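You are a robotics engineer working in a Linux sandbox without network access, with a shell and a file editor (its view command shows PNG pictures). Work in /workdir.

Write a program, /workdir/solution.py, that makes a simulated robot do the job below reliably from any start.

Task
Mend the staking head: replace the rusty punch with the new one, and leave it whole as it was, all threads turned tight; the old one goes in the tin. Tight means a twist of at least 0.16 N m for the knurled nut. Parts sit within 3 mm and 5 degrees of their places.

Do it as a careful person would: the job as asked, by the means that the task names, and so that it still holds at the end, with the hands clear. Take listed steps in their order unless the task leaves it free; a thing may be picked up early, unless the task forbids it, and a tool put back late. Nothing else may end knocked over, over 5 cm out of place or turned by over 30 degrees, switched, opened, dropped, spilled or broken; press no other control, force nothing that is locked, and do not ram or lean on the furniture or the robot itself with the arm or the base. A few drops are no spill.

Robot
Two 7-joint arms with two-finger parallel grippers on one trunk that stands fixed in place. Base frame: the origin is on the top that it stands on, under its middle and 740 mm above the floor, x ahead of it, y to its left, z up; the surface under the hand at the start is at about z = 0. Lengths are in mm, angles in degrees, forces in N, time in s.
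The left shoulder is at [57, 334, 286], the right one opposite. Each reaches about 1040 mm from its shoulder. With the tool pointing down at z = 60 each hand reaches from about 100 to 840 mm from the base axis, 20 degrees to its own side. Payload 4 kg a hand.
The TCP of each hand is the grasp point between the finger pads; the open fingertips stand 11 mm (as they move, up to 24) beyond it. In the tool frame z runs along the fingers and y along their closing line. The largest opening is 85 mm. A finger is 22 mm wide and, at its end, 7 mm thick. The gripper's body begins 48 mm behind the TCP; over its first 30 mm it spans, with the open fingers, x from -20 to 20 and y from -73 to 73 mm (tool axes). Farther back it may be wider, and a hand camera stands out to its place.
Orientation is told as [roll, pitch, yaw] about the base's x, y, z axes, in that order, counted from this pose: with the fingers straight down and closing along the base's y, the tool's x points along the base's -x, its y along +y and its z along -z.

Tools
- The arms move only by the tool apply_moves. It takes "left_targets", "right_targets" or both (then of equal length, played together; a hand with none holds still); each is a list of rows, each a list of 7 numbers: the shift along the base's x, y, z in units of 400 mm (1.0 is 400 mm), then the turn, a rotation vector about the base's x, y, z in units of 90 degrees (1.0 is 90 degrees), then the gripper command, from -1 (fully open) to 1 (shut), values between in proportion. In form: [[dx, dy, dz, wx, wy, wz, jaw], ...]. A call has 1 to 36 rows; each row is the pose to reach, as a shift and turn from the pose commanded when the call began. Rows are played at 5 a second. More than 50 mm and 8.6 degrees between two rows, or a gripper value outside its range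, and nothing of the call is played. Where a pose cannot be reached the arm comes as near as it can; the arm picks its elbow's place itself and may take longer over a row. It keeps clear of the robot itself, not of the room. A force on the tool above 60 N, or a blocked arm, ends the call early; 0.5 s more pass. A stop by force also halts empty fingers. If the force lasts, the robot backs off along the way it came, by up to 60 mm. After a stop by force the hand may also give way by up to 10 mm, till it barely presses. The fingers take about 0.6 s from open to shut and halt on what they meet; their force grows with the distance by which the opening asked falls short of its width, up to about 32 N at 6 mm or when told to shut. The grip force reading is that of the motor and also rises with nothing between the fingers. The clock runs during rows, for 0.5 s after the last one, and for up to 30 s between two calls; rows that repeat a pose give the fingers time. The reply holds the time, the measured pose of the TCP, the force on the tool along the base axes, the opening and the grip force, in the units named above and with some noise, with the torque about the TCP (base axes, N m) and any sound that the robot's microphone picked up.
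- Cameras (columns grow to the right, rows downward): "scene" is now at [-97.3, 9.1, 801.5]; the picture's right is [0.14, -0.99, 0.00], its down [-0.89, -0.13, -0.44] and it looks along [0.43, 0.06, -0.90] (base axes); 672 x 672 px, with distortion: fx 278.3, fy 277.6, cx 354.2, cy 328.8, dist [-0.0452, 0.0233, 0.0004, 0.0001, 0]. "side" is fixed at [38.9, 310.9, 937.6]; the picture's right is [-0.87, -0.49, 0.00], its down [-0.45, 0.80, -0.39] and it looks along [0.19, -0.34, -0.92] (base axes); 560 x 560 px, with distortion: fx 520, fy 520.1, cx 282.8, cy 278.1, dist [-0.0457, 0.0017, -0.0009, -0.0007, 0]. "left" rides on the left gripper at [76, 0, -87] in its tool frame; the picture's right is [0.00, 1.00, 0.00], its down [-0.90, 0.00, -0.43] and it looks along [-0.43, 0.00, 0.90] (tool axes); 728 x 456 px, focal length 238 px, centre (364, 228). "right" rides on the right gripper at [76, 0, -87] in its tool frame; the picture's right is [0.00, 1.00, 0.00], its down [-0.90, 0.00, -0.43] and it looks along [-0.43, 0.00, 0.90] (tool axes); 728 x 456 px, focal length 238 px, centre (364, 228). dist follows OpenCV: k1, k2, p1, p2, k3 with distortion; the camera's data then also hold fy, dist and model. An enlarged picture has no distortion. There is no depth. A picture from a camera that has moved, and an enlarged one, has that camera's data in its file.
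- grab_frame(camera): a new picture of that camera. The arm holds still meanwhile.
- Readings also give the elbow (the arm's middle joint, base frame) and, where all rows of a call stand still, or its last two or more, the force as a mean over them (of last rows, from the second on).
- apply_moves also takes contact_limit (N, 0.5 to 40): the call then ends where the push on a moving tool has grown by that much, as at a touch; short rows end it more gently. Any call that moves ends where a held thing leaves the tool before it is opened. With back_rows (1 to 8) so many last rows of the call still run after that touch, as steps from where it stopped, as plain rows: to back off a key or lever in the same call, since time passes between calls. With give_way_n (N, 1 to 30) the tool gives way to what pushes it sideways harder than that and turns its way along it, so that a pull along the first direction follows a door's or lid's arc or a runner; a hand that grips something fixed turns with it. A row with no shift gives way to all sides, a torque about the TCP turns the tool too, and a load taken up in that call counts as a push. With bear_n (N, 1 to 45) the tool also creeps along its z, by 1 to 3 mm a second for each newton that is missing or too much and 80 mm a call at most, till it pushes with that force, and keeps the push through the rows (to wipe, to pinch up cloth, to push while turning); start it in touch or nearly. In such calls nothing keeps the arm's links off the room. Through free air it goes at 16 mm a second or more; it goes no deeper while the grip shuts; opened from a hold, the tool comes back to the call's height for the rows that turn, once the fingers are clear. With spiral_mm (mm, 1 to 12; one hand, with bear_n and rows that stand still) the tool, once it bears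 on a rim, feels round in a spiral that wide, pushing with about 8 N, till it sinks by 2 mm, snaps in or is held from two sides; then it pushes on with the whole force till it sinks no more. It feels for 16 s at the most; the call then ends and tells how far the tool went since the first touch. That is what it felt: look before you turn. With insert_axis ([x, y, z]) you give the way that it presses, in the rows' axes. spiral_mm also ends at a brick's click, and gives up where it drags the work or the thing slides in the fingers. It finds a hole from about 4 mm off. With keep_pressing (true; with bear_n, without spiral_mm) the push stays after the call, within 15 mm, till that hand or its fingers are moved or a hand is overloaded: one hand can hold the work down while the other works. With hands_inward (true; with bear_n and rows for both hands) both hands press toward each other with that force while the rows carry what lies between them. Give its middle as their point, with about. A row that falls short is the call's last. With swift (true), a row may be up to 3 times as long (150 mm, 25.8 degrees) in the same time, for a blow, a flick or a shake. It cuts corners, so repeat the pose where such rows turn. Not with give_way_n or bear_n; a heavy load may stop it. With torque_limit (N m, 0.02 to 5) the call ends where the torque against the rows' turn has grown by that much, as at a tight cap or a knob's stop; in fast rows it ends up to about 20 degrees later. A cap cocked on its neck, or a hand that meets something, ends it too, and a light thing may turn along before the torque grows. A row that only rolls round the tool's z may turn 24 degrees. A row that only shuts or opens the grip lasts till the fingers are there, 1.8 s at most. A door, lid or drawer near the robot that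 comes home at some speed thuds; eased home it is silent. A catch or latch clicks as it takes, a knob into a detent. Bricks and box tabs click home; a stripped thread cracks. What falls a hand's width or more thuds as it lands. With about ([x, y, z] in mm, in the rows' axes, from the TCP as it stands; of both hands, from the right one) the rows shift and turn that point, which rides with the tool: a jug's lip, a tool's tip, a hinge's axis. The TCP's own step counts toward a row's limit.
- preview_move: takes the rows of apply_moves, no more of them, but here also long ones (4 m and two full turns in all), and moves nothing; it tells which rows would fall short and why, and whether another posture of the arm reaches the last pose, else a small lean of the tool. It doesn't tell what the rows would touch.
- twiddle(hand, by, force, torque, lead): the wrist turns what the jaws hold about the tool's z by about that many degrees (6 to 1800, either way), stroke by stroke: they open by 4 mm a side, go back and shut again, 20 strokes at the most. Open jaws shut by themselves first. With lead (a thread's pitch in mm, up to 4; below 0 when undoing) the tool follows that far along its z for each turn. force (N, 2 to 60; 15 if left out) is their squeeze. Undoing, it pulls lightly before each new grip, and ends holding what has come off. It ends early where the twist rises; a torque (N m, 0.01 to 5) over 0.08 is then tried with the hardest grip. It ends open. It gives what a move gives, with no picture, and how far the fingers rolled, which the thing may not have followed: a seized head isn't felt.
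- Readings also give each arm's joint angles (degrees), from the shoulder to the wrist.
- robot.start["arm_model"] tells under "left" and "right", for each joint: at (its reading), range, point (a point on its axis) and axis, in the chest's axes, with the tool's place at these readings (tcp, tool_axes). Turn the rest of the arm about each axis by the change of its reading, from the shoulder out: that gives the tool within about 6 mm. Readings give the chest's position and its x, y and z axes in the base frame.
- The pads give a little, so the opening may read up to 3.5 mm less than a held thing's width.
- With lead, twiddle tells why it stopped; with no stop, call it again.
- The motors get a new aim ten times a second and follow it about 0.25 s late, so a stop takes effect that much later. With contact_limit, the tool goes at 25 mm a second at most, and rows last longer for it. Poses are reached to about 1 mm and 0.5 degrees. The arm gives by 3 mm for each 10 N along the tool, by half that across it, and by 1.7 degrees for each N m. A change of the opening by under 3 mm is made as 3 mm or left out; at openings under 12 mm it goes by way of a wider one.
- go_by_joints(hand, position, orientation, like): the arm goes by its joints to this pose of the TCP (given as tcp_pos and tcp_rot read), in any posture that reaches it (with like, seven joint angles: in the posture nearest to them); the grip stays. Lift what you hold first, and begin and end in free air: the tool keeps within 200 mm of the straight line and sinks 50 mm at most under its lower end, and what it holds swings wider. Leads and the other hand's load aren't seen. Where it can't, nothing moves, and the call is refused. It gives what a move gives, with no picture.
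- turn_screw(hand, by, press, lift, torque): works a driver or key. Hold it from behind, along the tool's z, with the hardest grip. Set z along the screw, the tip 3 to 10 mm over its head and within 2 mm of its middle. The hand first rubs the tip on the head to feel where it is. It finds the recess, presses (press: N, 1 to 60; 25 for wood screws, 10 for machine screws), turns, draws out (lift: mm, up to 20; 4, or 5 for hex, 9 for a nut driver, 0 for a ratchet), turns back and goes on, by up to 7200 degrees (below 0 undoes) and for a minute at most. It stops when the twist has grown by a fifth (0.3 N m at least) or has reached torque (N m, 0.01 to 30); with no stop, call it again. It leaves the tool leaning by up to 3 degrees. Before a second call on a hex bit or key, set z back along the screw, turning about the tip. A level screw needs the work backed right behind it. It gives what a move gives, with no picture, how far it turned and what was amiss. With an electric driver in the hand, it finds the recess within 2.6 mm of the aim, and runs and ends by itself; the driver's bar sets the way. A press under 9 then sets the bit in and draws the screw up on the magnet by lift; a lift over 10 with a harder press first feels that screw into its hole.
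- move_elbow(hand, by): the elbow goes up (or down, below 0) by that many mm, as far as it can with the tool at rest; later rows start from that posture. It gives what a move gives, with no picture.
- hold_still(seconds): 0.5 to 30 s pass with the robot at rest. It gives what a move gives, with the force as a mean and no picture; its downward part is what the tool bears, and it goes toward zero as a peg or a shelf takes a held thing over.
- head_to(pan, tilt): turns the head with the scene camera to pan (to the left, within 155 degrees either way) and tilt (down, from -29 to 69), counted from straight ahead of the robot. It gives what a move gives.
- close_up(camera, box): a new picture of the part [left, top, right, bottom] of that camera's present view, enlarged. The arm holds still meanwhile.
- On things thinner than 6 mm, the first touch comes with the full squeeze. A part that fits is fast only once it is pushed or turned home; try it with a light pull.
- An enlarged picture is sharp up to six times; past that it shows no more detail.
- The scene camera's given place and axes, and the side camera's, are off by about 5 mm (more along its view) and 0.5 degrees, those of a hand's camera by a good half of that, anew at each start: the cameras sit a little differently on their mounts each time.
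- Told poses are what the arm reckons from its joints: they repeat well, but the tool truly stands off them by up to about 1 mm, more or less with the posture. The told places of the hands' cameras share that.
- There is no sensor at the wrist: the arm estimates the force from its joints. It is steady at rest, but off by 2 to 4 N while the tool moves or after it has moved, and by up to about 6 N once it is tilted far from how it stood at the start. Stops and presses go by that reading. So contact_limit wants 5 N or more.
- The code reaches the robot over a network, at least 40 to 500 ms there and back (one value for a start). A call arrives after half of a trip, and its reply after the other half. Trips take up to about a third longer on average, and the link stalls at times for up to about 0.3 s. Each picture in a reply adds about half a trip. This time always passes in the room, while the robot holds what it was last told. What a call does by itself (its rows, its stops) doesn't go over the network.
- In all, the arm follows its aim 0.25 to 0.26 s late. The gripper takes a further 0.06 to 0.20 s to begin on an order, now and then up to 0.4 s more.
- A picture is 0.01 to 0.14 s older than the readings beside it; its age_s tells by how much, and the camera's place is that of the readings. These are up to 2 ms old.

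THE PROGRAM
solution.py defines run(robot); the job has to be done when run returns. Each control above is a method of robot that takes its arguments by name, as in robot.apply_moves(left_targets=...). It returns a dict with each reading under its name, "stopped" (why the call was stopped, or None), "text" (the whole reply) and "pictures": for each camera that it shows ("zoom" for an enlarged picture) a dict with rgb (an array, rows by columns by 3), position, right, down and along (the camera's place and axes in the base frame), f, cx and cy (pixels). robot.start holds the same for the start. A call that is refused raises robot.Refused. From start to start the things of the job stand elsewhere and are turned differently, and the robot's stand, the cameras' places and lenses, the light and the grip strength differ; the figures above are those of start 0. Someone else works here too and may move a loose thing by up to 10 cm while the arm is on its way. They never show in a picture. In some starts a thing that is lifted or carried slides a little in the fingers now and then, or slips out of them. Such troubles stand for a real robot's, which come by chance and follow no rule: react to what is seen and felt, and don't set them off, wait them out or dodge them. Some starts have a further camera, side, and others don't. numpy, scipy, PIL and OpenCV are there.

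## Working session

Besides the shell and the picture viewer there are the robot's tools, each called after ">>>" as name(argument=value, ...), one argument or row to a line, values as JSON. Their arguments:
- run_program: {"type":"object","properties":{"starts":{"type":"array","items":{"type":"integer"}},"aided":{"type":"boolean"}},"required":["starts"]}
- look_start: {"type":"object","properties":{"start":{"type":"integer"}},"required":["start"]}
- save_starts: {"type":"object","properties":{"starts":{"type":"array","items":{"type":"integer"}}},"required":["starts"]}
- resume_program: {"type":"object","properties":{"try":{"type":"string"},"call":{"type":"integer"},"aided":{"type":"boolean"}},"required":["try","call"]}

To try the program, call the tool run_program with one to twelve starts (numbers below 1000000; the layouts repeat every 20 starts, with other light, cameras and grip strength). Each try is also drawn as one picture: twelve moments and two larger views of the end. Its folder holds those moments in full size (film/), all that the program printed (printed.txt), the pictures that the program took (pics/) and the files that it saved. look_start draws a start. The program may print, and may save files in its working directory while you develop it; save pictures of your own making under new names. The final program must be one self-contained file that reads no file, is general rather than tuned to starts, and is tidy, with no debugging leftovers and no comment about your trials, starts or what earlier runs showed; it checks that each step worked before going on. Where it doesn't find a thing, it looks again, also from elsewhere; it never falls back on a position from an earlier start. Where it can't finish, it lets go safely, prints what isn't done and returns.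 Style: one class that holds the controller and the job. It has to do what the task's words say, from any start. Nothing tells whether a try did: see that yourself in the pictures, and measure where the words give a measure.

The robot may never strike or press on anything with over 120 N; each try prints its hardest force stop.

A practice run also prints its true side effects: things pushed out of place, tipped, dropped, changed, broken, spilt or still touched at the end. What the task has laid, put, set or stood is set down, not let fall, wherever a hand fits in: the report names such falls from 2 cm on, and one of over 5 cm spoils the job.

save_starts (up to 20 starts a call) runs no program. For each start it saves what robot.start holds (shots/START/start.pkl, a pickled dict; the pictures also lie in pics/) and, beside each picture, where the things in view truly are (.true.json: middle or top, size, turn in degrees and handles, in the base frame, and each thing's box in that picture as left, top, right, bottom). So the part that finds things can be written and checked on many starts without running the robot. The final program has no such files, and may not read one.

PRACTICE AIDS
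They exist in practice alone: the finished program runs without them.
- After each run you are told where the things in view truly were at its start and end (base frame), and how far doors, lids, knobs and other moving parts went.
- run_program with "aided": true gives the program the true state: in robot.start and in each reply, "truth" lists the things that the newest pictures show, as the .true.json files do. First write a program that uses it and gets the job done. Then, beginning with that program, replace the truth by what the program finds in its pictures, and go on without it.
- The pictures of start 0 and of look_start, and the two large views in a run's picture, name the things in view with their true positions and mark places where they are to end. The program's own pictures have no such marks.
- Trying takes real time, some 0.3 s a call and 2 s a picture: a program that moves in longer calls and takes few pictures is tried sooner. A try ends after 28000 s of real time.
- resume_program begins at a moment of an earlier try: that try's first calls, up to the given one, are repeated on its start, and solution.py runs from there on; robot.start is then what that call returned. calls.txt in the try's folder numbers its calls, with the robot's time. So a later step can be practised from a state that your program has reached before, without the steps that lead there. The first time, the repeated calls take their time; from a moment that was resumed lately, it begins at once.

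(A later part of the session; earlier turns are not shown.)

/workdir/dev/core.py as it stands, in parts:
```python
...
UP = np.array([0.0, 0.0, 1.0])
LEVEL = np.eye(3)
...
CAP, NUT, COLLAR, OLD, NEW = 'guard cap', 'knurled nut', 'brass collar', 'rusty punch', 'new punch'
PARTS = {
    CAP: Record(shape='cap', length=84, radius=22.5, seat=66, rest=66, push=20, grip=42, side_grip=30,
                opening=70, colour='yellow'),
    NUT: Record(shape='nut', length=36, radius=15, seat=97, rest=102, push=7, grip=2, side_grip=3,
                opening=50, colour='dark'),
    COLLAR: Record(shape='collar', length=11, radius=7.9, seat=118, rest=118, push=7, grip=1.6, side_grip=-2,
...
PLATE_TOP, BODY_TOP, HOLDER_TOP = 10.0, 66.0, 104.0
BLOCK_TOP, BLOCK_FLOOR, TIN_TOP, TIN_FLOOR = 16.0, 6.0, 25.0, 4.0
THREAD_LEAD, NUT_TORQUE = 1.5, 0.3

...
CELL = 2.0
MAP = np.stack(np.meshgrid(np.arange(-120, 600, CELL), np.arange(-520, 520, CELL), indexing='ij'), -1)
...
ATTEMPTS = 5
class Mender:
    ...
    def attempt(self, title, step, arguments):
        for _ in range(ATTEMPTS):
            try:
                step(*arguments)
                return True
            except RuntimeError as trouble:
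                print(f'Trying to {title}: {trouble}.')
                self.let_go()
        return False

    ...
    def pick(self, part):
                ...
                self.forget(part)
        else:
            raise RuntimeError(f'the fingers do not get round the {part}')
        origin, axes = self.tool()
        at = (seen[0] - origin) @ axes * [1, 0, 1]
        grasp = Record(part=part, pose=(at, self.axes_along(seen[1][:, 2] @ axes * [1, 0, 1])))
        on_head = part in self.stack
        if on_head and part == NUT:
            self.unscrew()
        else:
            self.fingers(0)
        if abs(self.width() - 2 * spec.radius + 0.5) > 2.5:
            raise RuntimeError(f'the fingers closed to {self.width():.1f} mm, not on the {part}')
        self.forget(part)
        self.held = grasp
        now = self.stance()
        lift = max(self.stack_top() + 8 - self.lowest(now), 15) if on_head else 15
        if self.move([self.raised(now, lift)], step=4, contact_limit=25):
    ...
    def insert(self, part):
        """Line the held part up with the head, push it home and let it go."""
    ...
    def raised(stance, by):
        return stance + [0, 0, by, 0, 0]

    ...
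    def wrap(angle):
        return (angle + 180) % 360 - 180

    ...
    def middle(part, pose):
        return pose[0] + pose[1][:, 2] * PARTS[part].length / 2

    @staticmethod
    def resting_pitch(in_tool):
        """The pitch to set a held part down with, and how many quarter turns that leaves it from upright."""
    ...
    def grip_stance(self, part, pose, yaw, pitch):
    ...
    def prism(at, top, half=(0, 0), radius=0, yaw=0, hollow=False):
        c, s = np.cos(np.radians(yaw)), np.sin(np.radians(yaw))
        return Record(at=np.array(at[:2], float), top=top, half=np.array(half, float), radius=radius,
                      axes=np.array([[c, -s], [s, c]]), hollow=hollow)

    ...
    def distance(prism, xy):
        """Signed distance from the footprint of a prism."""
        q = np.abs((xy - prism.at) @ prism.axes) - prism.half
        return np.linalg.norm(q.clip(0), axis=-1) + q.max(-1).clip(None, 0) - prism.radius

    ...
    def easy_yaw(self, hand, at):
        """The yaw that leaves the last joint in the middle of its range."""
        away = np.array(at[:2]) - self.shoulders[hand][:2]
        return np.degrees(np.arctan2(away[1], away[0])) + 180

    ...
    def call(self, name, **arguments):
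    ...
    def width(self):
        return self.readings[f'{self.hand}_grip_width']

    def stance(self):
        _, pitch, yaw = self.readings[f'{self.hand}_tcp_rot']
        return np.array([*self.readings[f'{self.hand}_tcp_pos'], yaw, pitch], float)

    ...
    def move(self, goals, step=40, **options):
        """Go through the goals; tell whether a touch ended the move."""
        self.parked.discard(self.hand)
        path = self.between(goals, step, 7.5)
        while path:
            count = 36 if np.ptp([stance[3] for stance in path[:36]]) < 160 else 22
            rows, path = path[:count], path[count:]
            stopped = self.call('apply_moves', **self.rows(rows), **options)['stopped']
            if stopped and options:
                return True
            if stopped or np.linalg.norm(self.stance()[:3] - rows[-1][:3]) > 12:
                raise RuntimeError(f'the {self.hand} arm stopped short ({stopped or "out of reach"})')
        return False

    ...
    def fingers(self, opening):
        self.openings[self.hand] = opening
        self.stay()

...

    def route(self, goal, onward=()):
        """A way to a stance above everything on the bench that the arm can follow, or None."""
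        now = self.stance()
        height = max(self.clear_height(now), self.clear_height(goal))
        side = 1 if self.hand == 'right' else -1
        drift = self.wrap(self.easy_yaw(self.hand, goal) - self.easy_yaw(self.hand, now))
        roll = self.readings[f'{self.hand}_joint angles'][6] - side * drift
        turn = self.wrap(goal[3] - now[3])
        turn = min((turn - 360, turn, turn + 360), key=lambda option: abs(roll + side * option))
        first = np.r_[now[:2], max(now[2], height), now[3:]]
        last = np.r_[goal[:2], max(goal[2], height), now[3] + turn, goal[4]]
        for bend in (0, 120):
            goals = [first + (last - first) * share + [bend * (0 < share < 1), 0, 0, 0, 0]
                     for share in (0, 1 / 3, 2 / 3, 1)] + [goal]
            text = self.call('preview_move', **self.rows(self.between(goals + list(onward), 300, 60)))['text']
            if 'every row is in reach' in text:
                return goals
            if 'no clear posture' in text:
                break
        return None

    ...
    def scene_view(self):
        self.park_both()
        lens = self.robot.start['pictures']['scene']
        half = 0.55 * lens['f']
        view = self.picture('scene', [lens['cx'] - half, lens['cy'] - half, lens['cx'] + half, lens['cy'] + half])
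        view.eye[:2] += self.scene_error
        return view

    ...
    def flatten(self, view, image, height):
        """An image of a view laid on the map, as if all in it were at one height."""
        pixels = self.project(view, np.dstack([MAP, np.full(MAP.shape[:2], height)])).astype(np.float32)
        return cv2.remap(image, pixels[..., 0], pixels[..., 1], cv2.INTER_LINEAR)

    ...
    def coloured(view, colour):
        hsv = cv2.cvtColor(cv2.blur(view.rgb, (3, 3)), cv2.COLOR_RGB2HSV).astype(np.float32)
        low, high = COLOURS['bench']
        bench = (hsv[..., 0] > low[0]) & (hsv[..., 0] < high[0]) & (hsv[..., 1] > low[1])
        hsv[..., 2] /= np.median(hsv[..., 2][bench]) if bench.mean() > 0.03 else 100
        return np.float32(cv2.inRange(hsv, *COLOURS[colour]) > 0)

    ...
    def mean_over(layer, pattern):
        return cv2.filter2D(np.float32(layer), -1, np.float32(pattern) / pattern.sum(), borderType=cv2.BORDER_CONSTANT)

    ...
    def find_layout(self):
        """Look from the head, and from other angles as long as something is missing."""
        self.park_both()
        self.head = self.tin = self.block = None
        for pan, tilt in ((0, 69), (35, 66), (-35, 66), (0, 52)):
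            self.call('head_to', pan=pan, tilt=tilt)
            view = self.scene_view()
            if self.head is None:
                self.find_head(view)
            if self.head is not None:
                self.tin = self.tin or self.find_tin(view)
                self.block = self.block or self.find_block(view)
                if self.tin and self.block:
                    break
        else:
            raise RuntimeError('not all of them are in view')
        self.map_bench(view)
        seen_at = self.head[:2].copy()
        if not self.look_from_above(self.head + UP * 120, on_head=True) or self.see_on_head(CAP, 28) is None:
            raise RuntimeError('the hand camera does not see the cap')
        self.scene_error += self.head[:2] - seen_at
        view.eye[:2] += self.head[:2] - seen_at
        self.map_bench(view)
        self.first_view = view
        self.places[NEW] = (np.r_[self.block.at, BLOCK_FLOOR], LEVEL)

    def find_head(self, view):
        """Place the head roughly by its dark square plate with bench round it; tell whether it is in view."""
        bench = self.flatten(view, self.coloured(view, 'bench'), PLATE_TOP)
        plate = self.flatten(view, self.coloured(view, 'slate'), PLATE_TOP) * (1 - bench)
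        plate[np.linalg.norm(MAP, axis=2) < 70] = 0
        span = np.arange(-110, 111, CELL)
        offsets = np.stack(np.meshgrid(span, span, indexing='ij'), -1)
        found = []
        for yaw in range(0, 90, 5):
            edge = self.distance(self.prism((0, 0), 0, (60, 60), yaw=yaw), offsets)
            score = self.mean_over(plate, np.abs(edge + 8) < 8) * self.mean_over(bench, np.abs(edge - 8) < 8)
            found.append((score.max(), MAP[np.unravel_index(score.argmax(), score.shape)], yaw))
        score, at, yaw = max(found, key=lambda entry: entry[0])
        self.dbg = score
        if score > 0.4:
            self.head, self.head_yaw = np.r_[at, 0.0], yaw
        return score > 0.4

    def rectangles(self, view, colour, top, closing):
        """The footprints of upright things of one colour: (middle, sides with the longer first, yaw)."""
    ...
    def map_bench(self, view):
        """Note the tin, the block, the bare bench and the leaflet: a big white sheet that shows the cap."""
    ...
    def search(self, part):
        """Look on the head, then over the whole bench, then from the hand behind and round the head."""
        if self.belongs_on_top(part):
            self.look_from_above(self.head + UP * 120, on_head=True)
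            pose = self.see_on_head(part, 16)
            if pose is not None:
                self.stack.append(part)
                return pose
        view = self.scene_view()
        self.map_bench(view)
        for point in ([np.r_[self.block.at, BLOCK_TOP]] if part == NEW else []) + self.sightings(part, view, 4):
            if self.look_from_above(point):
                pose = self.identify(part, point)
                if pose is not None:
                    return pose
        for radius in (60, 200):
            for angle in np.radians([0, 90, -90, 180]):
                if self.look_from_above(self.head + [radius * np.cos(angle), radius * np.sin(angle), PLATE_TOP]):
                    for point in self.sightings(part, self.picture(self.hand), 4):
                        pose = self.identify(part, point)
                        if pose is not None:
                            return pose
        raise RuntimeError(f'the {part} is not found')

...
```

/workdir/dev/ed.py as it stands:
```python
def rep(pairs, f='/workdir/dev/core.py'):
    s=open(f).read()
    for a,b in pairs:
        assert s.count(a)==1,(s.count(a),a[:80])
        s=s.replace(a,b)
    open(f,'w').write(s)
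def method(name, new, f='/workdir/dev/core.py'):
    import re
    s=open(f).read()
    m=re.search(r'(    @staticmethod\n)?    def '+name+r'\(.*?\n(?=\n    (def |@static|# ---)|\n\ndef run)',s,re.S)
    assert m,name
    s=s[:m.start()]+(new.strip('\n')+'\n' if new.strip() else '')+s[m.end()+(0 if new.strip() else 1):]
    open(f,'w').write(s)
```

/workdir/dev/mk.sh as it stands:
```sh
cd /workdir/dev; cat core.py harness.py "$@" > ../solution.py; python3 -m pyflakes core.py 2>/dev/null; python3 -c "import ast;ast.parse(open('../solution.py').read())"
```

```bash
cd /workdir/dev; cat > /tmp/p1.py <<'EOF'
import sys; sys.path.insert(0,'/workdir/dev')
from ed import *
method('find_head', '''
    def find_head(self, view):
        """Place the head by its dark square plate with bench round it, unless it is known better."""
        bench = self.flatten(view, self.coloured(view, 'bench'), PLATE_TOP)
        plate = self.flatten(view, self.coloured(view, 'slate'), PLATE_TOP) * (1 - bench)
        plate[np.linalg.norm(MAP, axis=2) < 70] = 0
        span = np.arange(-110, 111, CELL)
        offsets = np.stack(np.meshgrid(span, span, indexing='ij'), -1)
        found = []
        for yaw in range(0, 90, 5):
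            edge = self.distance(self.prism((0, 0), 0, (60, 60), yaw=yaw), offsets)
            score = self.mean_over(plate, np.abs(edge + 8) < 8) * self.mean_over(bench, np.abs(edge - 8) < 8)
            found.append((score.max(), MAP[np.unravel_index(score.argmax(), score.shape)], yaw))
        score, at, yaw = max(found, key=lambda entry: entry[0])
        if score > 0.4:
            self.head_yaw = yaw
            if self.head is None or np.linalg.norm(at - self.head[:2]) > 7:
                self.head = np.r_[at, 0.0]
''')
method('unscrew', '''
    def unscrew(self, height):
        """Undo the nut that sits at a height; the last turns go with a light pull, so that it lifts off."""
        spec, yaw = PARTS[NUT], self.stance()[3]
        grip = self.grip_stance(NUT, (self.head + UP * spec.rest, LEVEL), yaw - STROKE / 2, 0)
        if height - self.head[2] < spec.rest - 2:
            reply = self.call('twiddle', hand=self.hand, by=-720, force=30, torque=0.5, lead=-THREAD_LEAD)
            if self.width() < 2 * spec.radius + 2:
                self.openings[self.hand] = 0
                return
            if reply['stopped']:
                raise RuntimeError(f'the nut does not turn ({reply["stopped"]})')
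        for _ in range(14):
            self.fingers(2 * spec.radius + 14)
            half_way = self.stance() + [0, 0, 0, self.turn_toward(grip) / 2, 0]
            self.move([half_way, grip])
            self.fingers(0)
            if self.lifts_off():
                return
            if self.move([self.stance() + [0, 0, 0.5, STROKE, 0]], torque_limit=0.25):
                break
            if self.lifts_off():
                return
        raise RuntimeError('the nut does not come off')

    def lifts_off(self):
        """Pull lightly on what is gripped; tell whether it came along. If not, the pull stays."""
        return not self.move([self.raised(self.stance(), 8)], step=0.6, contact_limit=6)
''')
rep([("            self.unscrew()\n", "            self.unscrew(seen[0][2])\n"),
("THREAD_LEAD, NUT_TORQUE = 1.5, 0.3", "THREAD_LEAD, NUT_TORQUE, STROKE = 1.5, 0.3, 100.0"),
('''        side = 1 if self.hand == 'right' else -1
        drift = self.wrap(self.easy_yaw(self.hand, goal) - self.easy_yaw(self.hand, now))
        roll = self.readings[f'{self.hand}_joint angles'][6] - side * drift
        turn = self.wrap(goal[3] - now[3])
        turn = min((turn - 360, turn, turn + 360), key=lambda option: abs(roll + side * option))
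        first = np.r_[now[:2], max(now[2], height), now[3:]]
        last = np.r_[goal[:2], max(goal[2], height), now[3] + turn, goal[4]]
''','''        first = np.r_[now[:2], max(now[2], height), now[3:]]
        last = np.r_[goal[:2], max(goal[2], height), now[3] + self.turn_toward(goal), goal[4]]
'''),
('''    def route(self, goal, onward=()):''','''    def turn_toward(self, goal):
        """The turn to the yaw of a stance that leaves the last joint nearest to the middle of its range."""
        now = self.stance()
        side = 1 if self.hand == 'right' else -1
        drift = self.wrap(self.easy_yaw(self.hand, goal) - self.easy_yaw(self.hand, now))
        roll = self.readings[f'{self.hand}_joint angles'][6] - side * drift
        turn = self.wrap(goal[3] - now[3])
        return min((turn - 360, turn, turn + 360), key=lambda option: abs(roll + side * option))

    def route(self, goal, onward=()):'''),
('''        for _ in range(ATTEMPTS):
            try:
                step(*arguments)
''','''        for count in range(ATTEMPTS):
            try:
                if count and self.first_view:
                    self.survey()
                step(*arguments)
'''),
('''        """Look on the head, then over the whole bench, then from the hand behind and round the head."""
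''','''        """Look on the head, then over the whole bench, then from the hand behind and round the head."""
        view = self.survey()
'''),
('''                return pose
        view = self.scene_view()
        self.map_bench(view)
        for point''','''                return pose
        for point'''),
('''    def find_head(self, view):''','''    def survey(self):
        """Take a new look at the bench, on which things may have been moved."""
        view = self.scene_view()
        self.find_head(view)
        self.map_bench(view)
        return view

    def find_head(self, view):'''),
('''            if self.head is None:
                self.find_head(view)
            if self.head is not None:
''','''            self.find_head(view)
            if self.head is not None:
'''),
])
EOF
python3 /tmp/p1.py; sh mk.sh
```

```text
(no output)
```

>>> run_program(
  starts=[4],
  aided=true,
)

```text
start 4: the program ran to its end; ended at 531 s after 231 calls; force stops 0; side effects: none; picture: runs/015_start4/film.png
truly, at the start (base frame, mm): staking head middle [136.0, -117.0, 52.0], turned -121.0 degrees; new punch middle [200.0, -270.0, 30.0], turned -97.0 degrees; guard cap middle [136.0, -117.0, 108.0], turned -121.0 degrees; tin top [192.0, 125.0, 4.0], turned -99.0 degrees; staking head leaflet middle [518.0, -107.0, 133.0], turned -95.0 degrees; black air hose middle [493.0, -445.0, 4.0]; black hose plug middle [471.0, -557.0, 7.0], turned 0.0 degrees; black hose plug middle [515.0, -557.0, 7.0], turned 0.0 degrees; black hose plug middle [557.0, -557.0, 7.0], turned 0.0 degrees; punch block middle [192.0, -269.0, 8.0], turned -97.0 degrees; tin middle [192.0, 125.0, 13.0], turned -99.0 degrees
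truly, at the end (base frame, mm): staking head middle [136.0, -117.0, 52.0], turned -121.0 degrees; new punch middle [136.0, -117.0, 118.0], turned -120.0 degrees; guard cap middle [136.0, -117.0, 108.0], turned -126.0 degrees; rusty punch middle [195.0, 127.0, 28.0], turned -66.0 degrees; tin top [192.0, 125.0, 4.0], turned -99.0 degrees; blue hose plug middle [471.0, 402.0, 7.0], turned 180.0 degrees; black hose plug middle [471.0, -557.0, 7.0], turned 0.0 degrees; black air hose middle [493.0, -445.0, 4.0]; blue hose plug middle [515.0, 402.0, 7.0], turned -180.0 degrees; black hose plug middle [515.0, -557.0, 7.0], turned 0.0 degrees; blue hose plug middle [557.0, 402.0, 7.0], turned -180.0 degrees; black hose plug middle [557.0, -557.0, 7.0], turned 0.0 degrees; blue air hose middle [493.0, 290.0, 4.0]
Trying to take off the knurled nut: the nut does not come off.
The staking head is mended.
```

```bash
cd /workdir; cat runs/015_start4/dev.log | cut -c1-200 | sed -n '48,400p' | sed 's/apply_moves/mv/; s/stopped in row/row/; s/(left hand): the force on the tool.*/TOUCH/; s/(right hand): the force on the tool.*/TOUCH/'
```

```text
54 t83 l mv [137.3, -118.9, 207.4, 104.9, -0.1] w 49.7 F [0.3, -0.2, 1.0] J7 -17.2   
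55 t88 l mv [137.0, -117.2, 123.3, 104.9, -0.2] w 49.7 F [0.7, -0.6, 0.4] J7 -20.4 {'contact_limit': 8}  
56 t149 l twiddle [136.4, -117.1, 127.1, -75.2, -0.7] w 45.3 F [1.4, 1.5, 1.6] J7 -168.1 {'by': -720, 'force': 30, 'torque': 0.5, 'lead': -1.5}  ['fingers rolled: -720.0']
57 t150 l mv [136.4, -117.2, 127.1, -75.2, -0.7] w 45.3 F [1.2, 1.6, 1.6] J7 -168.1   
58 t155 l mv [136.8, -117.5, 127.4, 126.8, -0.3] w 45.3 F [0.7, -0.2, 0.8] J7 -37.1   
59 t158 l mv [137.0, -117.4, 128.1, 55.0, -0.2] w 45.3 F [1.1, 0.4, 1.4] J7 22.0   
60 t159 l mv [136.6, -117.1, 128.0, 55.1, -0.2] w 29.2 F [0.3, 2.0, 0.9] J7 22.0   
61 t161 l mv [136.6, -117.1, 128.0, 55.1, -0.2] w 29.2 F [1.3, 1.3, 0.6] J7 21.9 {'contact_limit': 6} row 6 TOUCH
62 t165 l mv [136.1, -117.1, 128.2, 154.9, -0.2] w 29.2 F [-1.4, -0.3, 1.7] J7 -60.0 {'torque_limit': 0.25}  
63 t167 l mv [136.1, -117.1, 128.2, 154.9, -0.2] w 29.2 F [0.5, -0.5, 1.9] J7 -60.0 {'contact_limit': 6} row 6 TOUCH
64 t168 l mv [136.6, -117.0, 128.3, 154.9, -0.2] w 43.9 F [0.8, 0.3, 1.6] J7 -60.0   
65 t171 l mv [137.6, -118.7, 127.9, 54.7, 0.0] w 43.9 F [0.6, 0.5, 0.3] J7 22.2   
66 t172 l mv [136.0, -117.7, 128.1, 55.1, 0.2] w 29.9 F [-1.4, 2.2, 1.7] J7 22.0   
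67 t174 l mv [136.0, -117.7, 128.1, 55.1, 0.2] w 29.9 F [-0.7, 0.4, 0.8] J7 22.0 {'contact_limit': 6} row 7 TOUCH
68 t176 l mv [136.2, -117.7, 128.2, 83.0, 0.2] w 29.9 F [0.4, -0.3, 0.1] J7 -0.9 {'torque_limit': 0.25} row 5 (left hand): the torque grew by the amount asked; the 
69 t178 l mv [136.2, -117.8, 128.2, 83.0, 0.2] w 48.1 F [1.1, -0.9, 0.6] J7 -0.9   
70 t179 l mv [136.0, -117.5, 189.5, 83.0, 0.3] w 48.1 F [1.1, -0.1, 0.4] J7 1.9   
72 t184 l mv [379.9, 470.3, 379.6, -156.2, -0.1] w 48.1 F [0.4, 0.5, 1.0] J7 2.5   
75 t190 l mv [138.4, -118.3, 208.4, 104.9, -0.2] w 48.1 F [2.2, 1.4, 0.4] J7 -19.0   
76 t192 l mv [134.8, -118.0, 208.7, 104.9, 0.3] w 51.3 F [2.2, -0.6, 0.5] J7 -19.9   
77 t192 l   fit v14 ['holder', 'punch', 'collar'] n 1 reach 8 at [137.3, -117.7, 1.1] axis [0.0, 0.0, 1.0] moved [0.4, -0.0, 1.1] q 0.54 0.2s
77 t192 l   fit v14 ['nut'] n 9 reach 0.5 at [137.3, -117.9, 102.5] axis [-0.0, -0.0, 1.0] moved [0.0, -0.2, 4.4] q 0.94 0.1s
78 t194 l mv [138.3, -118.0, 208.9, 104.9, -0.2] w 51.3 F [2.2, -0.7, 2.1] J7 -19.0   
79 t198 l mv [136.5, -117.1, 126.9, 105.3, 0.1] w 51.3 F [0.7, 1.0, 2.7] J7 -23.4 {'contact_limit': 8}  
80 t200 l mv [136.6, -117.1, 127.0, 105.3, 0.1] w 43.9 F [0.7, 1.1, 2.5] J7 -23.4   
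81 t202 l mv [137.5, -118.0, 129.0, 55.1, 0.0] w 43.9 F [2.4, 1.0, 1.9] J7 18.1   
82 t203 l mv [136.3, -117.0, 128.8, 55.0, 0.0] w 29.9 F [-0.3, 3.5, 3.1] J7 18.3   
83 t206 l mv [136.3, -117.0, 128.8, 55.1, 0.0] w 29.9 F [-0.5, 3.7, 1.5] J7 18.3 {'contact_limit': 6} row 8 TOUCH
84 t209 l mv [136.3, -117.1, 129.2, 155.0, -0.2] w 29.9 F [-1.6, 3.8, 1.1] J7 -63.4 {'torque_limit': 0.25}  
85 t211 l mv [136.3, -117.0, 129.2, 155.0, -0.2] w 29.9 F [-0.8, 1.7, 0.8] J7 -63.4 {'contact_limit': 6} row 6 TOUCH
86 t212 l mv [138.0, -118.3, 129.4, 155.0, -0.2] w 43.9 F [1.4, 0.1, 0.5] J7 -63.2   
87 t216 l mv [136.6, -117.3, 128.9, 55.2, 0.4] w 43.9 F [1.2, 1.3, 2.0] J7 19.0   
88 t217 l mv [136.4, -117.2, 128.8, 55.2, 0.3] w 29.7 F [0.5, 1.5, 1.9] J7 19.0   
89 t219 l mv [136.4, -117.2, 128.8, 55.2, 0.3] w 29.7 F [0.5, 1.0, 1.8] J7 19.0 {'contact_limit': 6} row 6 TOUCH
90 t224 l mv [136.1, -117.3, 129.2, 155.5, 0.2] w 29.7 F [-0.5, 0.8, 1.3] J7 -63.5 {'torque_limit': 0.25}  
91 t226 l mv [136.1, -117.3, 129.2, 155.5, 0.2] w 29.7 F [1.3, 0.9, 1.3] J7 -63.5 {'contact_limit': 6} row 6 TOUCH
92 t227 l mv [137.1, -117.3, 129.2, 155.5, 0.2] w 43.9 F [0.7, 1.1, 0.3] J7 -63.4   
93 t230 l mv [137.4, -118.2, 128.6, 55.2, 0.1] w 43.9 F [-0.2, 1.5, 1.6] J7 19.8   
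94 t232 l mv [135.9, -117.6, 128.4, 55.2, -0.1] w 29.2 F [-0.2, 1.9, 0.7] J7 19.6   
95 t234 l mv [135.9, -117.6, 128.4, 55.2, -0.1] w 29.2 F [-0.2, 0.2, -0.2] J7 19.6 {'contact_limit': 6} row 8 TOUCH
96 t238 l mv [137.1, -117.4, 128.4, 155.3, -0.1] w 29.2 F [0.3, 0.7, 0.8] J7 -62.5 {'torque_limit': 0.25}  
97 t242 l mv [136.7, -117.8, 137.1, 155.2, -0.1] w 29.2 F [1.7, 0.1, -2.3] J7 -62.3 {'contact_limit': 6}  
98 t244 l mv [137.5, -117.8, 174.4, 155.2, 0.1] w 29.2 F [1.3, 1.3, -1.8] J7 -61.4 {'contact_limit': 25}  
100 t246 l mv [259.4, -168.8, 188.2, 120.3, -0.2] w 29.2 F [0.0, 1.2, -0.8] J7 -17.9   
101 t248 l mv [259.6, -169.6, 50.6, 119.9, 0.6] w 29.2 F [1.6, -0.3, 0.6] J7 -20.7   
102 t248 l   fit v15 ['nut'] n 1 reach 0.3 at [260.3, -169.8, 24.9] axis [-0.01, 0.01, 1.0] moved [-0.3, 0.5, -1.1] q 0.82 0.1s
102 t248 l   fit v15 ['nut'] n 13 reach 12 at [260.0, -169.3, 24.3] axis [-0.01, 0.01, 1.0] moved [-0.6, 1.0, -1.7] q 0.86 0.3s
102 t248 l hold knurled nut [ 0.3  0.  25.5] pitch 0.1  [259.0, -169.0, 42.0]
103 t250 l mv [259.6, -170.3, 45.9, 120.0, -0.1] w 29.2 F [1.6, -0.2, 0.2] J7 -20.4   
104 t253 l mv [260.0, -169.4, 26.8, 120.0, -0.1] w 29.2 F [0.6, -0.4, 3.5] J7 -20.7 {'contact_limit': 6} row 14 TOUCH
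105 t254 l mv [260.0, -169.4, 26.7, 120.0, -0.1] w 50.4 F [0.5, -0.2, 3.4] J7 -20.7   
106 t256 l mv [259.8, -168.9, 110.7, 119.9, 0.3] w 50.4 F [2.3, -1.4, -0.6] J7 -19.0   
107 t256 l   fit v16 ['nut'] n 1 reach 8 at [260.5, -169.4, 1.6] axis [-0.0, -0.0, 1.0] moved [0.3, 0.2, 1.6] q 0.88 0.2s
107 t256 l ===== take off the brass collar
109 t259 l mv [137.1, -117.5, 203.5, 104.8, -0.1] w 50.4 F [2.1, 1.0, 0.5] J7 -16.7   
110 t260 l mv [137.7, -118.4, 204.8, 105.2, -0.2] w 32.4 F [1.9, 0.0, 0.1] J7 -16.5   
111 t260 l   fit v17 ['holder', 'punch'] n 1 reach 8 at [137.0, -117.6, 1.0] axis [0.0, 0.0, 1.0] moved [-0.3, 0.1, 1.0] q 0.68 0.2s
111 t260 l   fit v17 ['collar'] n 9 reach 0.5 at [137.1, -118.0, 119.8] axis [-0.0, 0.0, 1.0] moved [0.1, -0.4, 0.7] q 0.87 0.1s
112 t261 l mv [136.6, -118.1, 203.2, 105.2, 0.2] w 32.4 F [2.4, 1.6, 0.8] J7 -16.7   
113 t265 l mv [137.4, -117.4, 145.5, 104.7, -0.2] w 32.4 F [1.5, 0.7, 2.6] J7 -18.8 {'contact_limit': 8}  
114 t267 l mv [137.5, -117.5, 145.8, 104.7, -0.1] w 16.1 F [1.2, 0.4, 3.2] J7 -18.8   
115 t269 l mv [137.7, -117.9, 176.5, 104.7, -0.2] w 16.1 F [2.3, 0.6, 0.4] J7 -17.1 {'contact_limit': 25}  
117 t271 l mv [300.3, -99.2, 189.4, 80.2, 0.1] w 16.1 F [0.9, 0.6, 1.0] J7 24.6   
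118 t273 l mv [298.7, -100.2, 51.3, 80.0, -0.6] w 16.1 F [1.9, 0.8, 2.0] J7 18.6   
119 t273 l   fit v18 ['collar'] n 1 reach 0.3 at [299.6, -99.6, 24.7] axis [-0.01, -0.01, 1.0] moved [0.2, 0.3, -0.6] q 0.65 0.1s
119 t273 l   fit v18 ['collar'] n 13 reach 12 at [299.8, -98.7, 23.6] axis [-0.01, -0.01, 1.0] moved [0.3, 1.2, -1.7] q 0.69 0.3s
119 t273 l hold brass collar [ 0.3 -0.1 26.3] pitch -0.2  [299.0, -99.0, 29.0]
120 t275 l mv [301.2, -99.3, 47.0, 80.0, 0.0] w 16.1 F [1.6, 0.4, 1.2] J7 19.3   
121 t278 l mv [299.7, -100.0, 28.0, 80.0, 0.0] w 16.1 F [1.2, -1.5, 1.8] J7 18.4 {'contact_limit': 6} row 13 TOUCH
122 t279 l mv [299.8, -100.0, 27.9, 80.0, 0.0] w 32.0 F [1.4, -1.4, 1.2] J7 18.4   
123 t280 l mv [299.9, -99.8, 86.0, 80.1, 0.1] w 32.0 F [0.1, -0.1, -0.2] J7 20.6   
124 t280 l   fit v19 ['collar'] n 1 reach 8 at [300.2, -99.8, 0.8] axis [-0.0, -0.0, 1.0] moved [0.4, 0.5, 0.8] q 0.85 0.2s
124 t280 l ===== put the rusty punch in the tin
126 t283 l mv [136.9, -117.4, 216.8, 104.9, -0.2] w 32.0 F [3.7, 0.9, 0.8] J7 -16.3   
127 t285 l mv [137.0, -117.7, 216.4, 104.9, -0.2] w 28.1 F [2.8, 1.0, 1.4] J7 -16.2   
128 t285 l   fit v20 ['holder'] n 1 reach 8 at [136.9, -117.7, 1.0] axis [0.0, 0.0, 1.0] moved [-0.1, -0.1, 1.0] q 0.76 0.2s
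128 t285 l   fit v20 ['punch'] n 9 reach 0.5 at [136.6, -117.6, 94.4] axis [-0.0, 0.0, 1.0] moved [-0.2, 0.1, -0.6] q 0.56 0.1s
129 t286 l mv [136.9, -117.5, 217.7, 104.9, 0.3] w 28.1 F [0.7, 1.0, 0.5] J7 -16.0   
130 t291 l mv [136.0, -117.5, 131.1, 104.8, -0.4] w 28.1 F [1.9, 2.6, 1.8] J7 -18.7 {'contact_limit': 8}  
131 t293 l mv [136.1, -117.4, 131.2, 104.8, -0.4] w 9.7 F [2.6, 1.8, 2.4] J7 -18.8   
132 t294 l mv [135.8, -118.2, 149.3, 104.9, -0.2] w 9.7 F [1.2, 1.2, 0.3] J7 -18.7 {'contact_limit': 25}  
134 t297 l mv [194.4, 131.4, 201.5, 160.2, -0.4] w 9.7 F [1.1, 1.0, 0.8] J7 -35.1   
135 t299 l mv [195.2, 129.3, 100.3, 160.0, -0.4] w 9.7 F [0.5, 0.4, 3.2] J7 -41.7   
137 t299 l   fit v22 ['punch'] n 1 reach 0.3 at [195.0, 129.6, 63.3] axis [-0.0, -0.0, 1.0] moved [-0.5, -0.1, 0.2] q 0.58 0.1s
137 t299 l   fit v22 ['punch'] n 13 reach 12 at [193.8, 130.0, 61.5] axis [-0.01, 0.0, 1.0] moved [-1.6, 0.3, -1.6] q 0.60 0.3s
137 t299 l hold rusty punch [ 0.1  0.2 36.5] pitch -0.4  [194.0, 130.0, 87.0]
138 t300 l mv [194.1, 128.2, 60.6, 160.0, -0.5] w 9.7 F [1.1, 0.1, 1.4] J7 -45.4   
139 t304 l mv [195.1, 126.0, 40.8, 160.0, -0.5] w 9.7 F [0.5, 0.5, 2.4] J7 -46.2 {'contact_limit': 6} row 13 TOUCH
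140 t305 l mv [195.1, 126.0, 40.8, 160.0, -0.5] w 28.3 F [0.7, 0.3, 1.5] J7 -46.2   
141 t307 l mv [194.8, 126.1, 126.0, 160.0, -0.4] w 28.3 F [1.0, 1.5, 1.5] J7 -40.4   
142 t307 l   fit v23 ['punch'] n 1 reach 8 at [195.7, 126.1, 3.8] axis [0.0, -0.0, 1.0] moved [0.9, 0.3, -0.2] q 0.86 0.1s
143 t307 l ===== fit the new punch
145 t311 l mv [196.4, -268.5, 189.4, 104.8, 20.1] w 28.3 F [1.8, 1.9, 0.5] J7 -21.1   
146 t312 l mv [195.4, -268.4, 129.3, 105.0, 20.1] w 28.3 F [1.8, 1.5, 1.9] J7 -24.5   
147 t312 l   fit v25 ['punch'] n 1 reach 22 at [200.6, -270.2, 6.0] axis [-0.0, 0.0, 1.0] moved [4.2, 1.0, -0.0] q 0.71 0.1s
148 t313 l mv [199.3, -267.7, 130.0, 105.0, 20.1] w 28.3 F [0.0, 0.5, 1.9] J7 -24.0   
149 t319 l mv [200.3, -267.3, 43.1, 105.0, 20.0] w 28.3 F [0.4, -0.8, 2.1] J7 -28.6 {'contact_limit': 8}  
150 t319 l   fit v26 ['punch'] n 1 reach 4 at [200.4, -270.2, 5.8] axis [-0.0, 0.0, 1.0] moved [-0.2, 0.1, -0.1] q 0.79 0.1s
151 t320 l mv [200.2, -267.4, 43.2, 105.0, 20.1] w 9.9 F [0.2, -1.1, 2.5] J7 -28.6   
152 t322 l mv [200.4, -267.7, 58.5, 105.0, 20.1] w 9.9 F [0.8, -0.2, 0.9] J7 -27.7 {'contact_limit': 25}  
154 t325 l mv [142.9, -82.6, 201.8, 80.1, 19.7] w 9.9 F [3.0, -0.8, 1.8] J7 13.9   
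155 t326 l mv [142.8, -83.4, 163.7, 80.0, 20.0] w 9.9 F [1.4, -0.1, 2.0] J7 9.9   
156 t326 l   fit v27 ['punch'] n 1 reach 0.3 at [143.0, -85.6, 126.4] axis [0.0, -0.0, 1.0] moved [0.3, 0.3, 0.1] q 0.57 0.1s
156 t326 l   fit v27 ['punch'] n 13 reach 12 at [143.2, -82.7, 114.1] axis [0.01, 0.03, 1.0] moved [0.5, 3.2, -12.2] q 0.55 0.2s
156 t326 l hold new punch [-10.4  -0.2  35.8] pitch 20.0  [142.0, -86.0, 151.0]
157 t326 l   fit v28 ['holder'] n 1 reach 8 at [136.7, -117.1, 1.2] axis [0.0, 0.0, 1.0] moved [-0.1, 0.6, 1.2] q 0.85 0.2s
158 t328 l mv [136.6, -114.4, 147.8, 79.9, 19.9] w 9.7 F [1.6, 0.0, 2.4] J7 4.4   
159 t328 l   fit v29 ['punch'] n 1 reach 0.3 at [137.1, -116.9, 111.1] axis [-0.01, -0.0, 1.0] moved [-0.0, -0.1, 0.3] q 0.58 0.1s
159 t328 l   fit v29 ['punch'] n 13 reach 12 at [136.5, -120.0, 114.1] axis [0.01, 0.09, 1.0] moved [-0.6, -3.2, 3.4] q 0.59 0.2s
159 t328 l hold new punch [-10.2  -0.2  35.5] pitch 20.0  [136.0, -117.0, 135.0]
160 t331 l mv [136.9, -114.8, 139.3, 80.0, 20.0] w 9.7 F [0.6, 0.3, -0.2] J7 4.2 {'contact_limit': 8} row 9 TOUCH
161 t334 l mv [137.2, -114.7, 131.1, 80.1, 20.0] w 9.7 F [1.4, 0.2, 3.4] J7 3.6 {'contact_limit': 8} row 8 TOUCH
162 t335 l mv [137.2, -114.7, 131.1, 80.1, 20.0] w 28.3 F [1.9, -0.2, 2.8] J7 3.6   
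163 t336 l mv [137.2, -115.1, 221.8, 79.8, 20.0] w 28.3 F [1.5, 0.1, 0.1] J7 11.0   
164 t336 l   fit v30 ['holder'] n 1 reach 6 at [136.7, -117.3, 1.0] axis [0.0, 0.0, 1.0] moved [-0.1, -0.2, 1.0] q 0.82 0.2s
164 t336 l   fit v30 ['punch'] n 9 reach 0.5 at [136.9, -117.3, 94.4] axis [-0.0, 0.0, 1.0] moved [0.3, -0.0, -0.6] q 0.52 0.1s
164 t336 l ===== fit the brass collar
166 t339 l mv [300.5, -99.7, 190.2, 90.4, -0.2] w 28.3 F [1.7, 0.6, 2.2] J7 12.2   
167 t341 l mv [299.8, -99.2, 85.3, 89.9, 0.1] w 32.4 F [0.9, -0.7, 0.4] J7 8.4   
168 t341 l   fit v31 ['collar'] n 1 reach 22 at [300.7, -99.7, 1.3] axis [-0.0, -0.0, 1.0] moved [0.5, 0.1, 0.5] q 0.86 0.2s
169 t342 l mv [300.8, -100.2, 85.7, 89.9, 0.1] w 32.4 F [-0.2, -0.1, 0.3] J7 8.1   
170 t346 l mv [301.2, -99.8, 27.4, 90.4, -0.4] w 32.4 F [2.4, 1.5, 2.2] J7 5.7 {'contact_limit': 8}  
171 t346 l   fit v32 ['collar'] n 1 reach 4 at [300.2, -99.8, 1.0] axis [-0.01, -0.0, 1.0] moved [-0.5, -0.1, -0.3] q 0.85 0.2s
172 t348 l mv [301.4, -99.8, 27.9, 90.4, -0.3] w 15.6 F [2.6, 1.4, 2.4] J7 5.8   
173 t349 l mv [301.0, -99.4, 42.3, 90.4, -0.3] w 15.6 F [0.8, 0.7, -0.8] J7 6.3 {'contact_limit': 25}  
175 t352 l mv [130.4, -86.1, 191.4, 99.7, -0.1] w 15.6 F [2.3, 0.8, 0.7] J7 -15.1   
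176 t353 l mv [132.0, -86.5, 190.6, 100.2, -0.6] w 15.6 F [0.4, 0.6, 1.0] J7 -15.4   
177 t353 l   fit v33 ['collar'] n 1 reach 0.3 at [132.2, -86.4, 163.1] axis [-0.0, -0.01, 1.0] moved [-0.0, -0.1, -0.6] q 0.71 0.1s
177 t353 l   fit v33 ['collar'] n 13 reach 12 at [132.1, -86.3, 162.9] axis [0.0, -0.01, 1.0] moved [-0.1, 0.1, -0.8] q 0.72 0.3s
177 t353 l hold brass collar [ 0.2  0.  27.1] pitch -0.2  [132.0, -86.0, 168.0]
178 t353 l   fit v34 ['holder', 'punch'] n 1 reach 8 at [136.9, -117.6, 1.0] axis [0.0, 0.0, 1.0] moved [0.2, -0.3, 1.0] q 0.73 0.2s
179 t356 l mv [136.9, -117.0, 176.1, 100.1, -0.1] w 15.6 F [0.4, 0.4, 2.4] J7 -17.0   
180 t356 l   fit v35 ['collar'] n 1 reach 0.3 at [137.0, -116.9, 148.3] axis [-0.0, 0.0, 1.0] moved [-0.0, 0.1, -0.2] q 0.71 0.1s
180 t356 l   fit v35 ['collar'] n 13 reach 12 at [137.0, -116.9, 148.2] axis [-0.0, -0.0, 1.0] moved [-0.0, 0.2, -0.2] q 0.72 0.3s
180 t356 l hold brass collar [ 0.1  0.  27.3] pitch -0.2  [137.0, -116.0, 153.0]
181 t361 l mv [136.4, -118.2, 145.8, 99.6, -0.1] w 15.6 F [1.1, 1.5, 2.7] J7 -18.0 {'contact_limit': 7} row 20 TOUCH
182 t362 l mv [136.4, -118.2, 145.7, 99.6, -0.1] w 31.5 F [1.2, 1.1, 2.1] J7 -18.0   
183 t363 l mv [136.6, -117.6, 221.8, 99.7, 0.0] w 31.5 F [0.9, 0.3, 0.9] J7 -14.5   
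184 t363 l   fit v36 ['holder', 'punch'] n 1 reach 6 at [136.6, -117.6, 0.9] axis [0.0, 0.0, 1.0] moved [-0.2, 0.0, 0.9] q 0.68 0.2s
184 t363 l   fit v36 ['collar'] n 9 reach 0.5 at [136.9, -118.3, 119.5] axis [-0.0, -0.0, 1.0] moved [0.3, -0.8, 0.6] q 0.86 0.1s
184 t363 l ===== fit the knurled nut
186 t366 l mv [261.1, -169.5, 188.1, 105.2, -0.5] w 31.5 F [0.4, 1.2, 0.8] J7 -7.5   
187 t368 l mv [260.0, -169.4, 111.1, 104.8, 0.3] w 49.7 F [1.5, 1.9, 2.9] J7 -9.3   
188 t368 l   fit v37 ['nut'] n 1 reach 22 at [260.3, -169.5, 1.8] axis [-0.0, -0.0, 1.0] moved [-0.2, -0.1, 0.3] q 0.86 0.2s
189 t369 l mv [259.9, -169.6, 111.9, 104.8, 0.3] w 49.7 F [1.3, 1.9, 2.6] J7 -9.3   
190 t374 l mv [260.5, -169.5, 27.4, 105.2, -0.3] w 49.7 F [0.8, 0.2, 1.1] J7 -11.4 {'contact_limit': 8}  
191 t374 l   fit v38 ['nut'] n 1 reach 4 at [260.2, -169.3, 1.0] axis [-0.0, -0.0, 1.0] moved [-0.1, 0.2, -0.8] q 0.87 0.2s
192 t376 l mv [260.5, -169.5, 27.5, 105.2, -0.3] w 29.9 F [0.8, 0.2, 1.8] J7 -11.4   
193 t377 l mv [260.2, -169.5, 41.9, 105.3, -0.2] w 29.9 F [2.2, 0.2, -2.0] J7 -11.5 {'contact_limit': 25}  
195 t380 l mv [131.5, -85.6, 192.2, 100.1, -0.1] w 29.9 F [2.5, -1.1, -0.3] J7 -15.7   
196 t381 l mv [130.8, -86.9, 189.7, 99.7, -0.1] w 29.9 F [1.7, 0.2, -0.6] J7 -15.5   
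197 t381 l   fit v39 ['nut'] n 1 reach 0.3 at [131.1, -86.5, 163.2] axis [0.0, -0.0, 1.0] moved [-0.2, 0.1, 0.1] q 0.85 0.2s
197 t381 l   fit v39 ['nut'] n 13 reach 12 at [131.1, -86.5, 163.2] axis [0.0, -0.0, 1.0] moved [-0.2, 0.1, 0.0] q 0.85 0.3s
197 t381 l hold knurled nut [-0.2  0.1 26.3] pitch -0.1  [131.0, -86.0, 181.0]
198 t381 l   fit v40 ['holder', 'punch', 'collar'] n 1 reach 8 at [136.9, -117.5, 0.3] axis [0.0, 0.0, 1.0] moved [0.2, 0.1, 0.3] q 0.71 0.3s
199 t384 l mv [137.4, -117.9, 174.7, 100.2, -0.1] w 29.9 F [1.6, 1.6, 0.7] J7 -17.1   
200 t384 l   fit v41 ['nut'] n 1 reach 0.3 at [137.4, -117.6, 148.1] axis [-0.01, -0.0, 1.0] moved [0.0, -0.1, 0.1] q 0.83 0.2s
200 t384 l   fit v41 ['nut'] n 13 reach 12 at [137.4, -117.5, 148.1] axis [-0.01, -0.0, 1.0] moved [0.0, -0.0, 0.1] q 0.84 0.3s
200 t384 l hold knurled nut [-0.2  0.1 26.2] pitch -0.1  [137.0, -117.0, 166.0]
201 t391 l mv [136.7, -117.7, 129.1, 100.2, -0.2] w 29.9 F [1.2, 0.4, 3.1] J7 -18.7 {'contact_limit': 7} row 28 TOUCH
202 t392 l mv [136.7, -117.7, 129.0, 100.2, -0.2] w 49.9 F [1.5, 0.4, 2.6] J7 -18.7   
203 t393 l mv [136.8, -117.5, 127.9, 100.2, -0.2] w 49.9 F [1.4, -0.3, 1.6] J7 -18.8   
204 t458 l twiddle [136.1, -117.9, 125.0, -110.4, -0.4] w 45.3 F [2.7, -0.3, 1.1] J7 163.9 {'by': 1800, 'force': 20, 'torque': 0.3, 'lead': 1.5}  ['fingers rolled: 930.0']
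205 t484 l twiddle [136.3, -117.3, 124.3, -36.3, 0.0] w 45.5 F [1.9, 1.3, 1.6] J7 100.9 {'by': 1800, 'force': 20, 'torque': 0.3, 'lead': 1.5} the twist at the wrist rose to the torque asked for ['fing
206 t486 l mv [136.3, -117.3, 124.3, -36.3, 0.0] w 50.4 F [1.8, 1.3, 1.5] J7 100.9   
207 t487 l mv [136.0, -117.4, 221.2, -36.3, -0.1] w 50.4 F [1.8, 1.0, -0.9] J7 107.1   
208 t487 l   fit v42 ['holder', 'punch', 'collar'] n 1 reach 6 at [136.6, -116.6, 0.9] axis [0.0, 0.0, 1.0] moved [-0.3, 0.9, 0.9] q 0.64 0.3s
208 t487 l   fit v42 ['nut'] n 9 reach 0.5 at [136.4, -116.5, 98.9] axis [-0.0, 0.0, 1.0] moved [-0.2, 0.1, 1.1] q 0.83 0.2s
208 t487 l ===== fit the guard cap
210 t493 l mv [220.6, -20.3, 188.4, 119.9, 0.0] w 50.4 F [-0.1, -0.3, 1.4] J7 -13.4   
211 t494 l mv [220.8, -20.4, 157.3, 119.8, 0.0] w 70.4 F [1.6, 2.0, 1.5] J7 -15.3   
212 t494 l   fit v43 ['cap'] n 1 reach 22 at [220.7, -20.5, -0.2] axis [-0.0, 0.0, 1.0] moved [0.2, 0.1, 0.3] q 0.85 0.2s
213 t495 l mv [220.9, -20.2, 157.6, 119.9, 0.0] w 70.4 F [1.3, 1.9, 1.2] J7 -15.3   
214 t501 l mv [220.4, -20.9, 63.2, 120.3, 0.1] w 70.4 F [2.1, 0.2, 2.3] J7 -19.9 {'contact_limit': 8}  
215 t501 l   fit v44 ['cap'] n 1 reach 4 at [220.3, -20.2, 0.0] axis [-0.0, 0.0, 1.0] moved [-0.5, 0.2, 0.2] q 0.85 0.2s
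216 t503 l mv [220.5, -21.2, 63.6, 120.3, 0.2] w 44.9 F [2.2, 0.4, 2.4] J7 -20.0   
217 t505 l mv [220.7, -20.8, 78.6, 120.3, 0.2] w 44.9 F [-0.7, 0.4, -1.4] J7 -19.1 {'contact_limit': 25}  
219 t507 l mv [130.2, -85.2, 227.9, 100.0, -0.2] w 44.9 F [2.4, 0.4, 0.4] J7 -11.2   
220 t508 l mv [131.5, -86.6, 227.1, 100.0, 0.0] w 44.9 F [1.6, 0.8, 1.0] J7 -11.2   
221 t508 l   fit v45 ['cap'] n 1 reach 0.3 at [131.7, -85.9, 163.6] axis [-0.0, -0.0, 1.0] moved [-0.1, -0.0, 0.1] q 0.83 0.2s
221 t508 l   fit v45 ['cap'] n 13 reach 12 at [131.7, -85.9, 163.6] axis [-0.0, -0.0, 1.0] moved [-0.1, 0.1, 0.1] q 0.83 0.3s
221 t508 l hold guard cap [-0.8  0.1 63.1] pitch 0.1  [131.0, -86.0, 206.0]
222 t508 l   fit v46 ['holder', 'punch', 'collar', 'nut'] n 1 reach 8 at [137.0, -117.5, 1.0] axis [0.0, 0.0, 1.0] moved [0.4, -0.9, 1.0] q 0.70 0.4s
223 t511 l mv [137.0, -118.6, 212.1, 99.9, 0.0] w 44.9 F [1.8, 0.5, 3.1] J7 -11.7   
224 t511 l   fit v47 ['cap'] n 1 reach 0.3 at [136.8, -117.7, 148.8] axis [0.0, -0.0, 1.0] moved [0.0, -0.1, 0.1] q 0.81 0.2s
224 t511 l   fit v47 ['cap'] n 13 reach 12 at [136.8, -117.8, 148.8] axis [0.0, -0.0, 1.0] moved [0.0, -0.1, 0.1] q 0.81 0.3s
224 t511 l hold guard cap [-0.7  0.1 63. ] pitch 0.1  [137.0, -117.0, 191.0]
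225 t520 l mv [137.8, -118.1, 142.4, 99.9, 0.1] w 44.9 F [0.0, 0.9, 1.7] J7 -14.8 {'contact_limit': 20}  
226 t522 l mv [136.5, -117.7, 129.6, 100.2, 0.3] w 44.9 F [-0.4, 6.9, 17.5] J7 -15.5 {'contact_limit': 20}  ['heard: snap']
227 t524 l mv [136.5, -117.6, 129.5, 100.2, 0.3] w 70.8 F [0.5, 1.1, 2.0] J7 -15.5   
228 t525 l mv [136.9, -117.4, 222.5, 100.2, 0.4] w 70.8 F [0.9, 1.1, 2.6] J7 -11.8   
229 t525 l   fit v48 ['cap'] n 4 reach 6 at [136.7, -116.9, 65.6] axis [-0.0, -0.0, 1.0] moved [-0.3, 0.7, -1.4] q 0.95 0.3s
229 t525 l ===== take the hands away
231 t531 l mv [379.7, 469.8, 378.8, -156.3, -0.3] w 70.8 F [0.8, 0.7, 1.9] J7 3.0   
```

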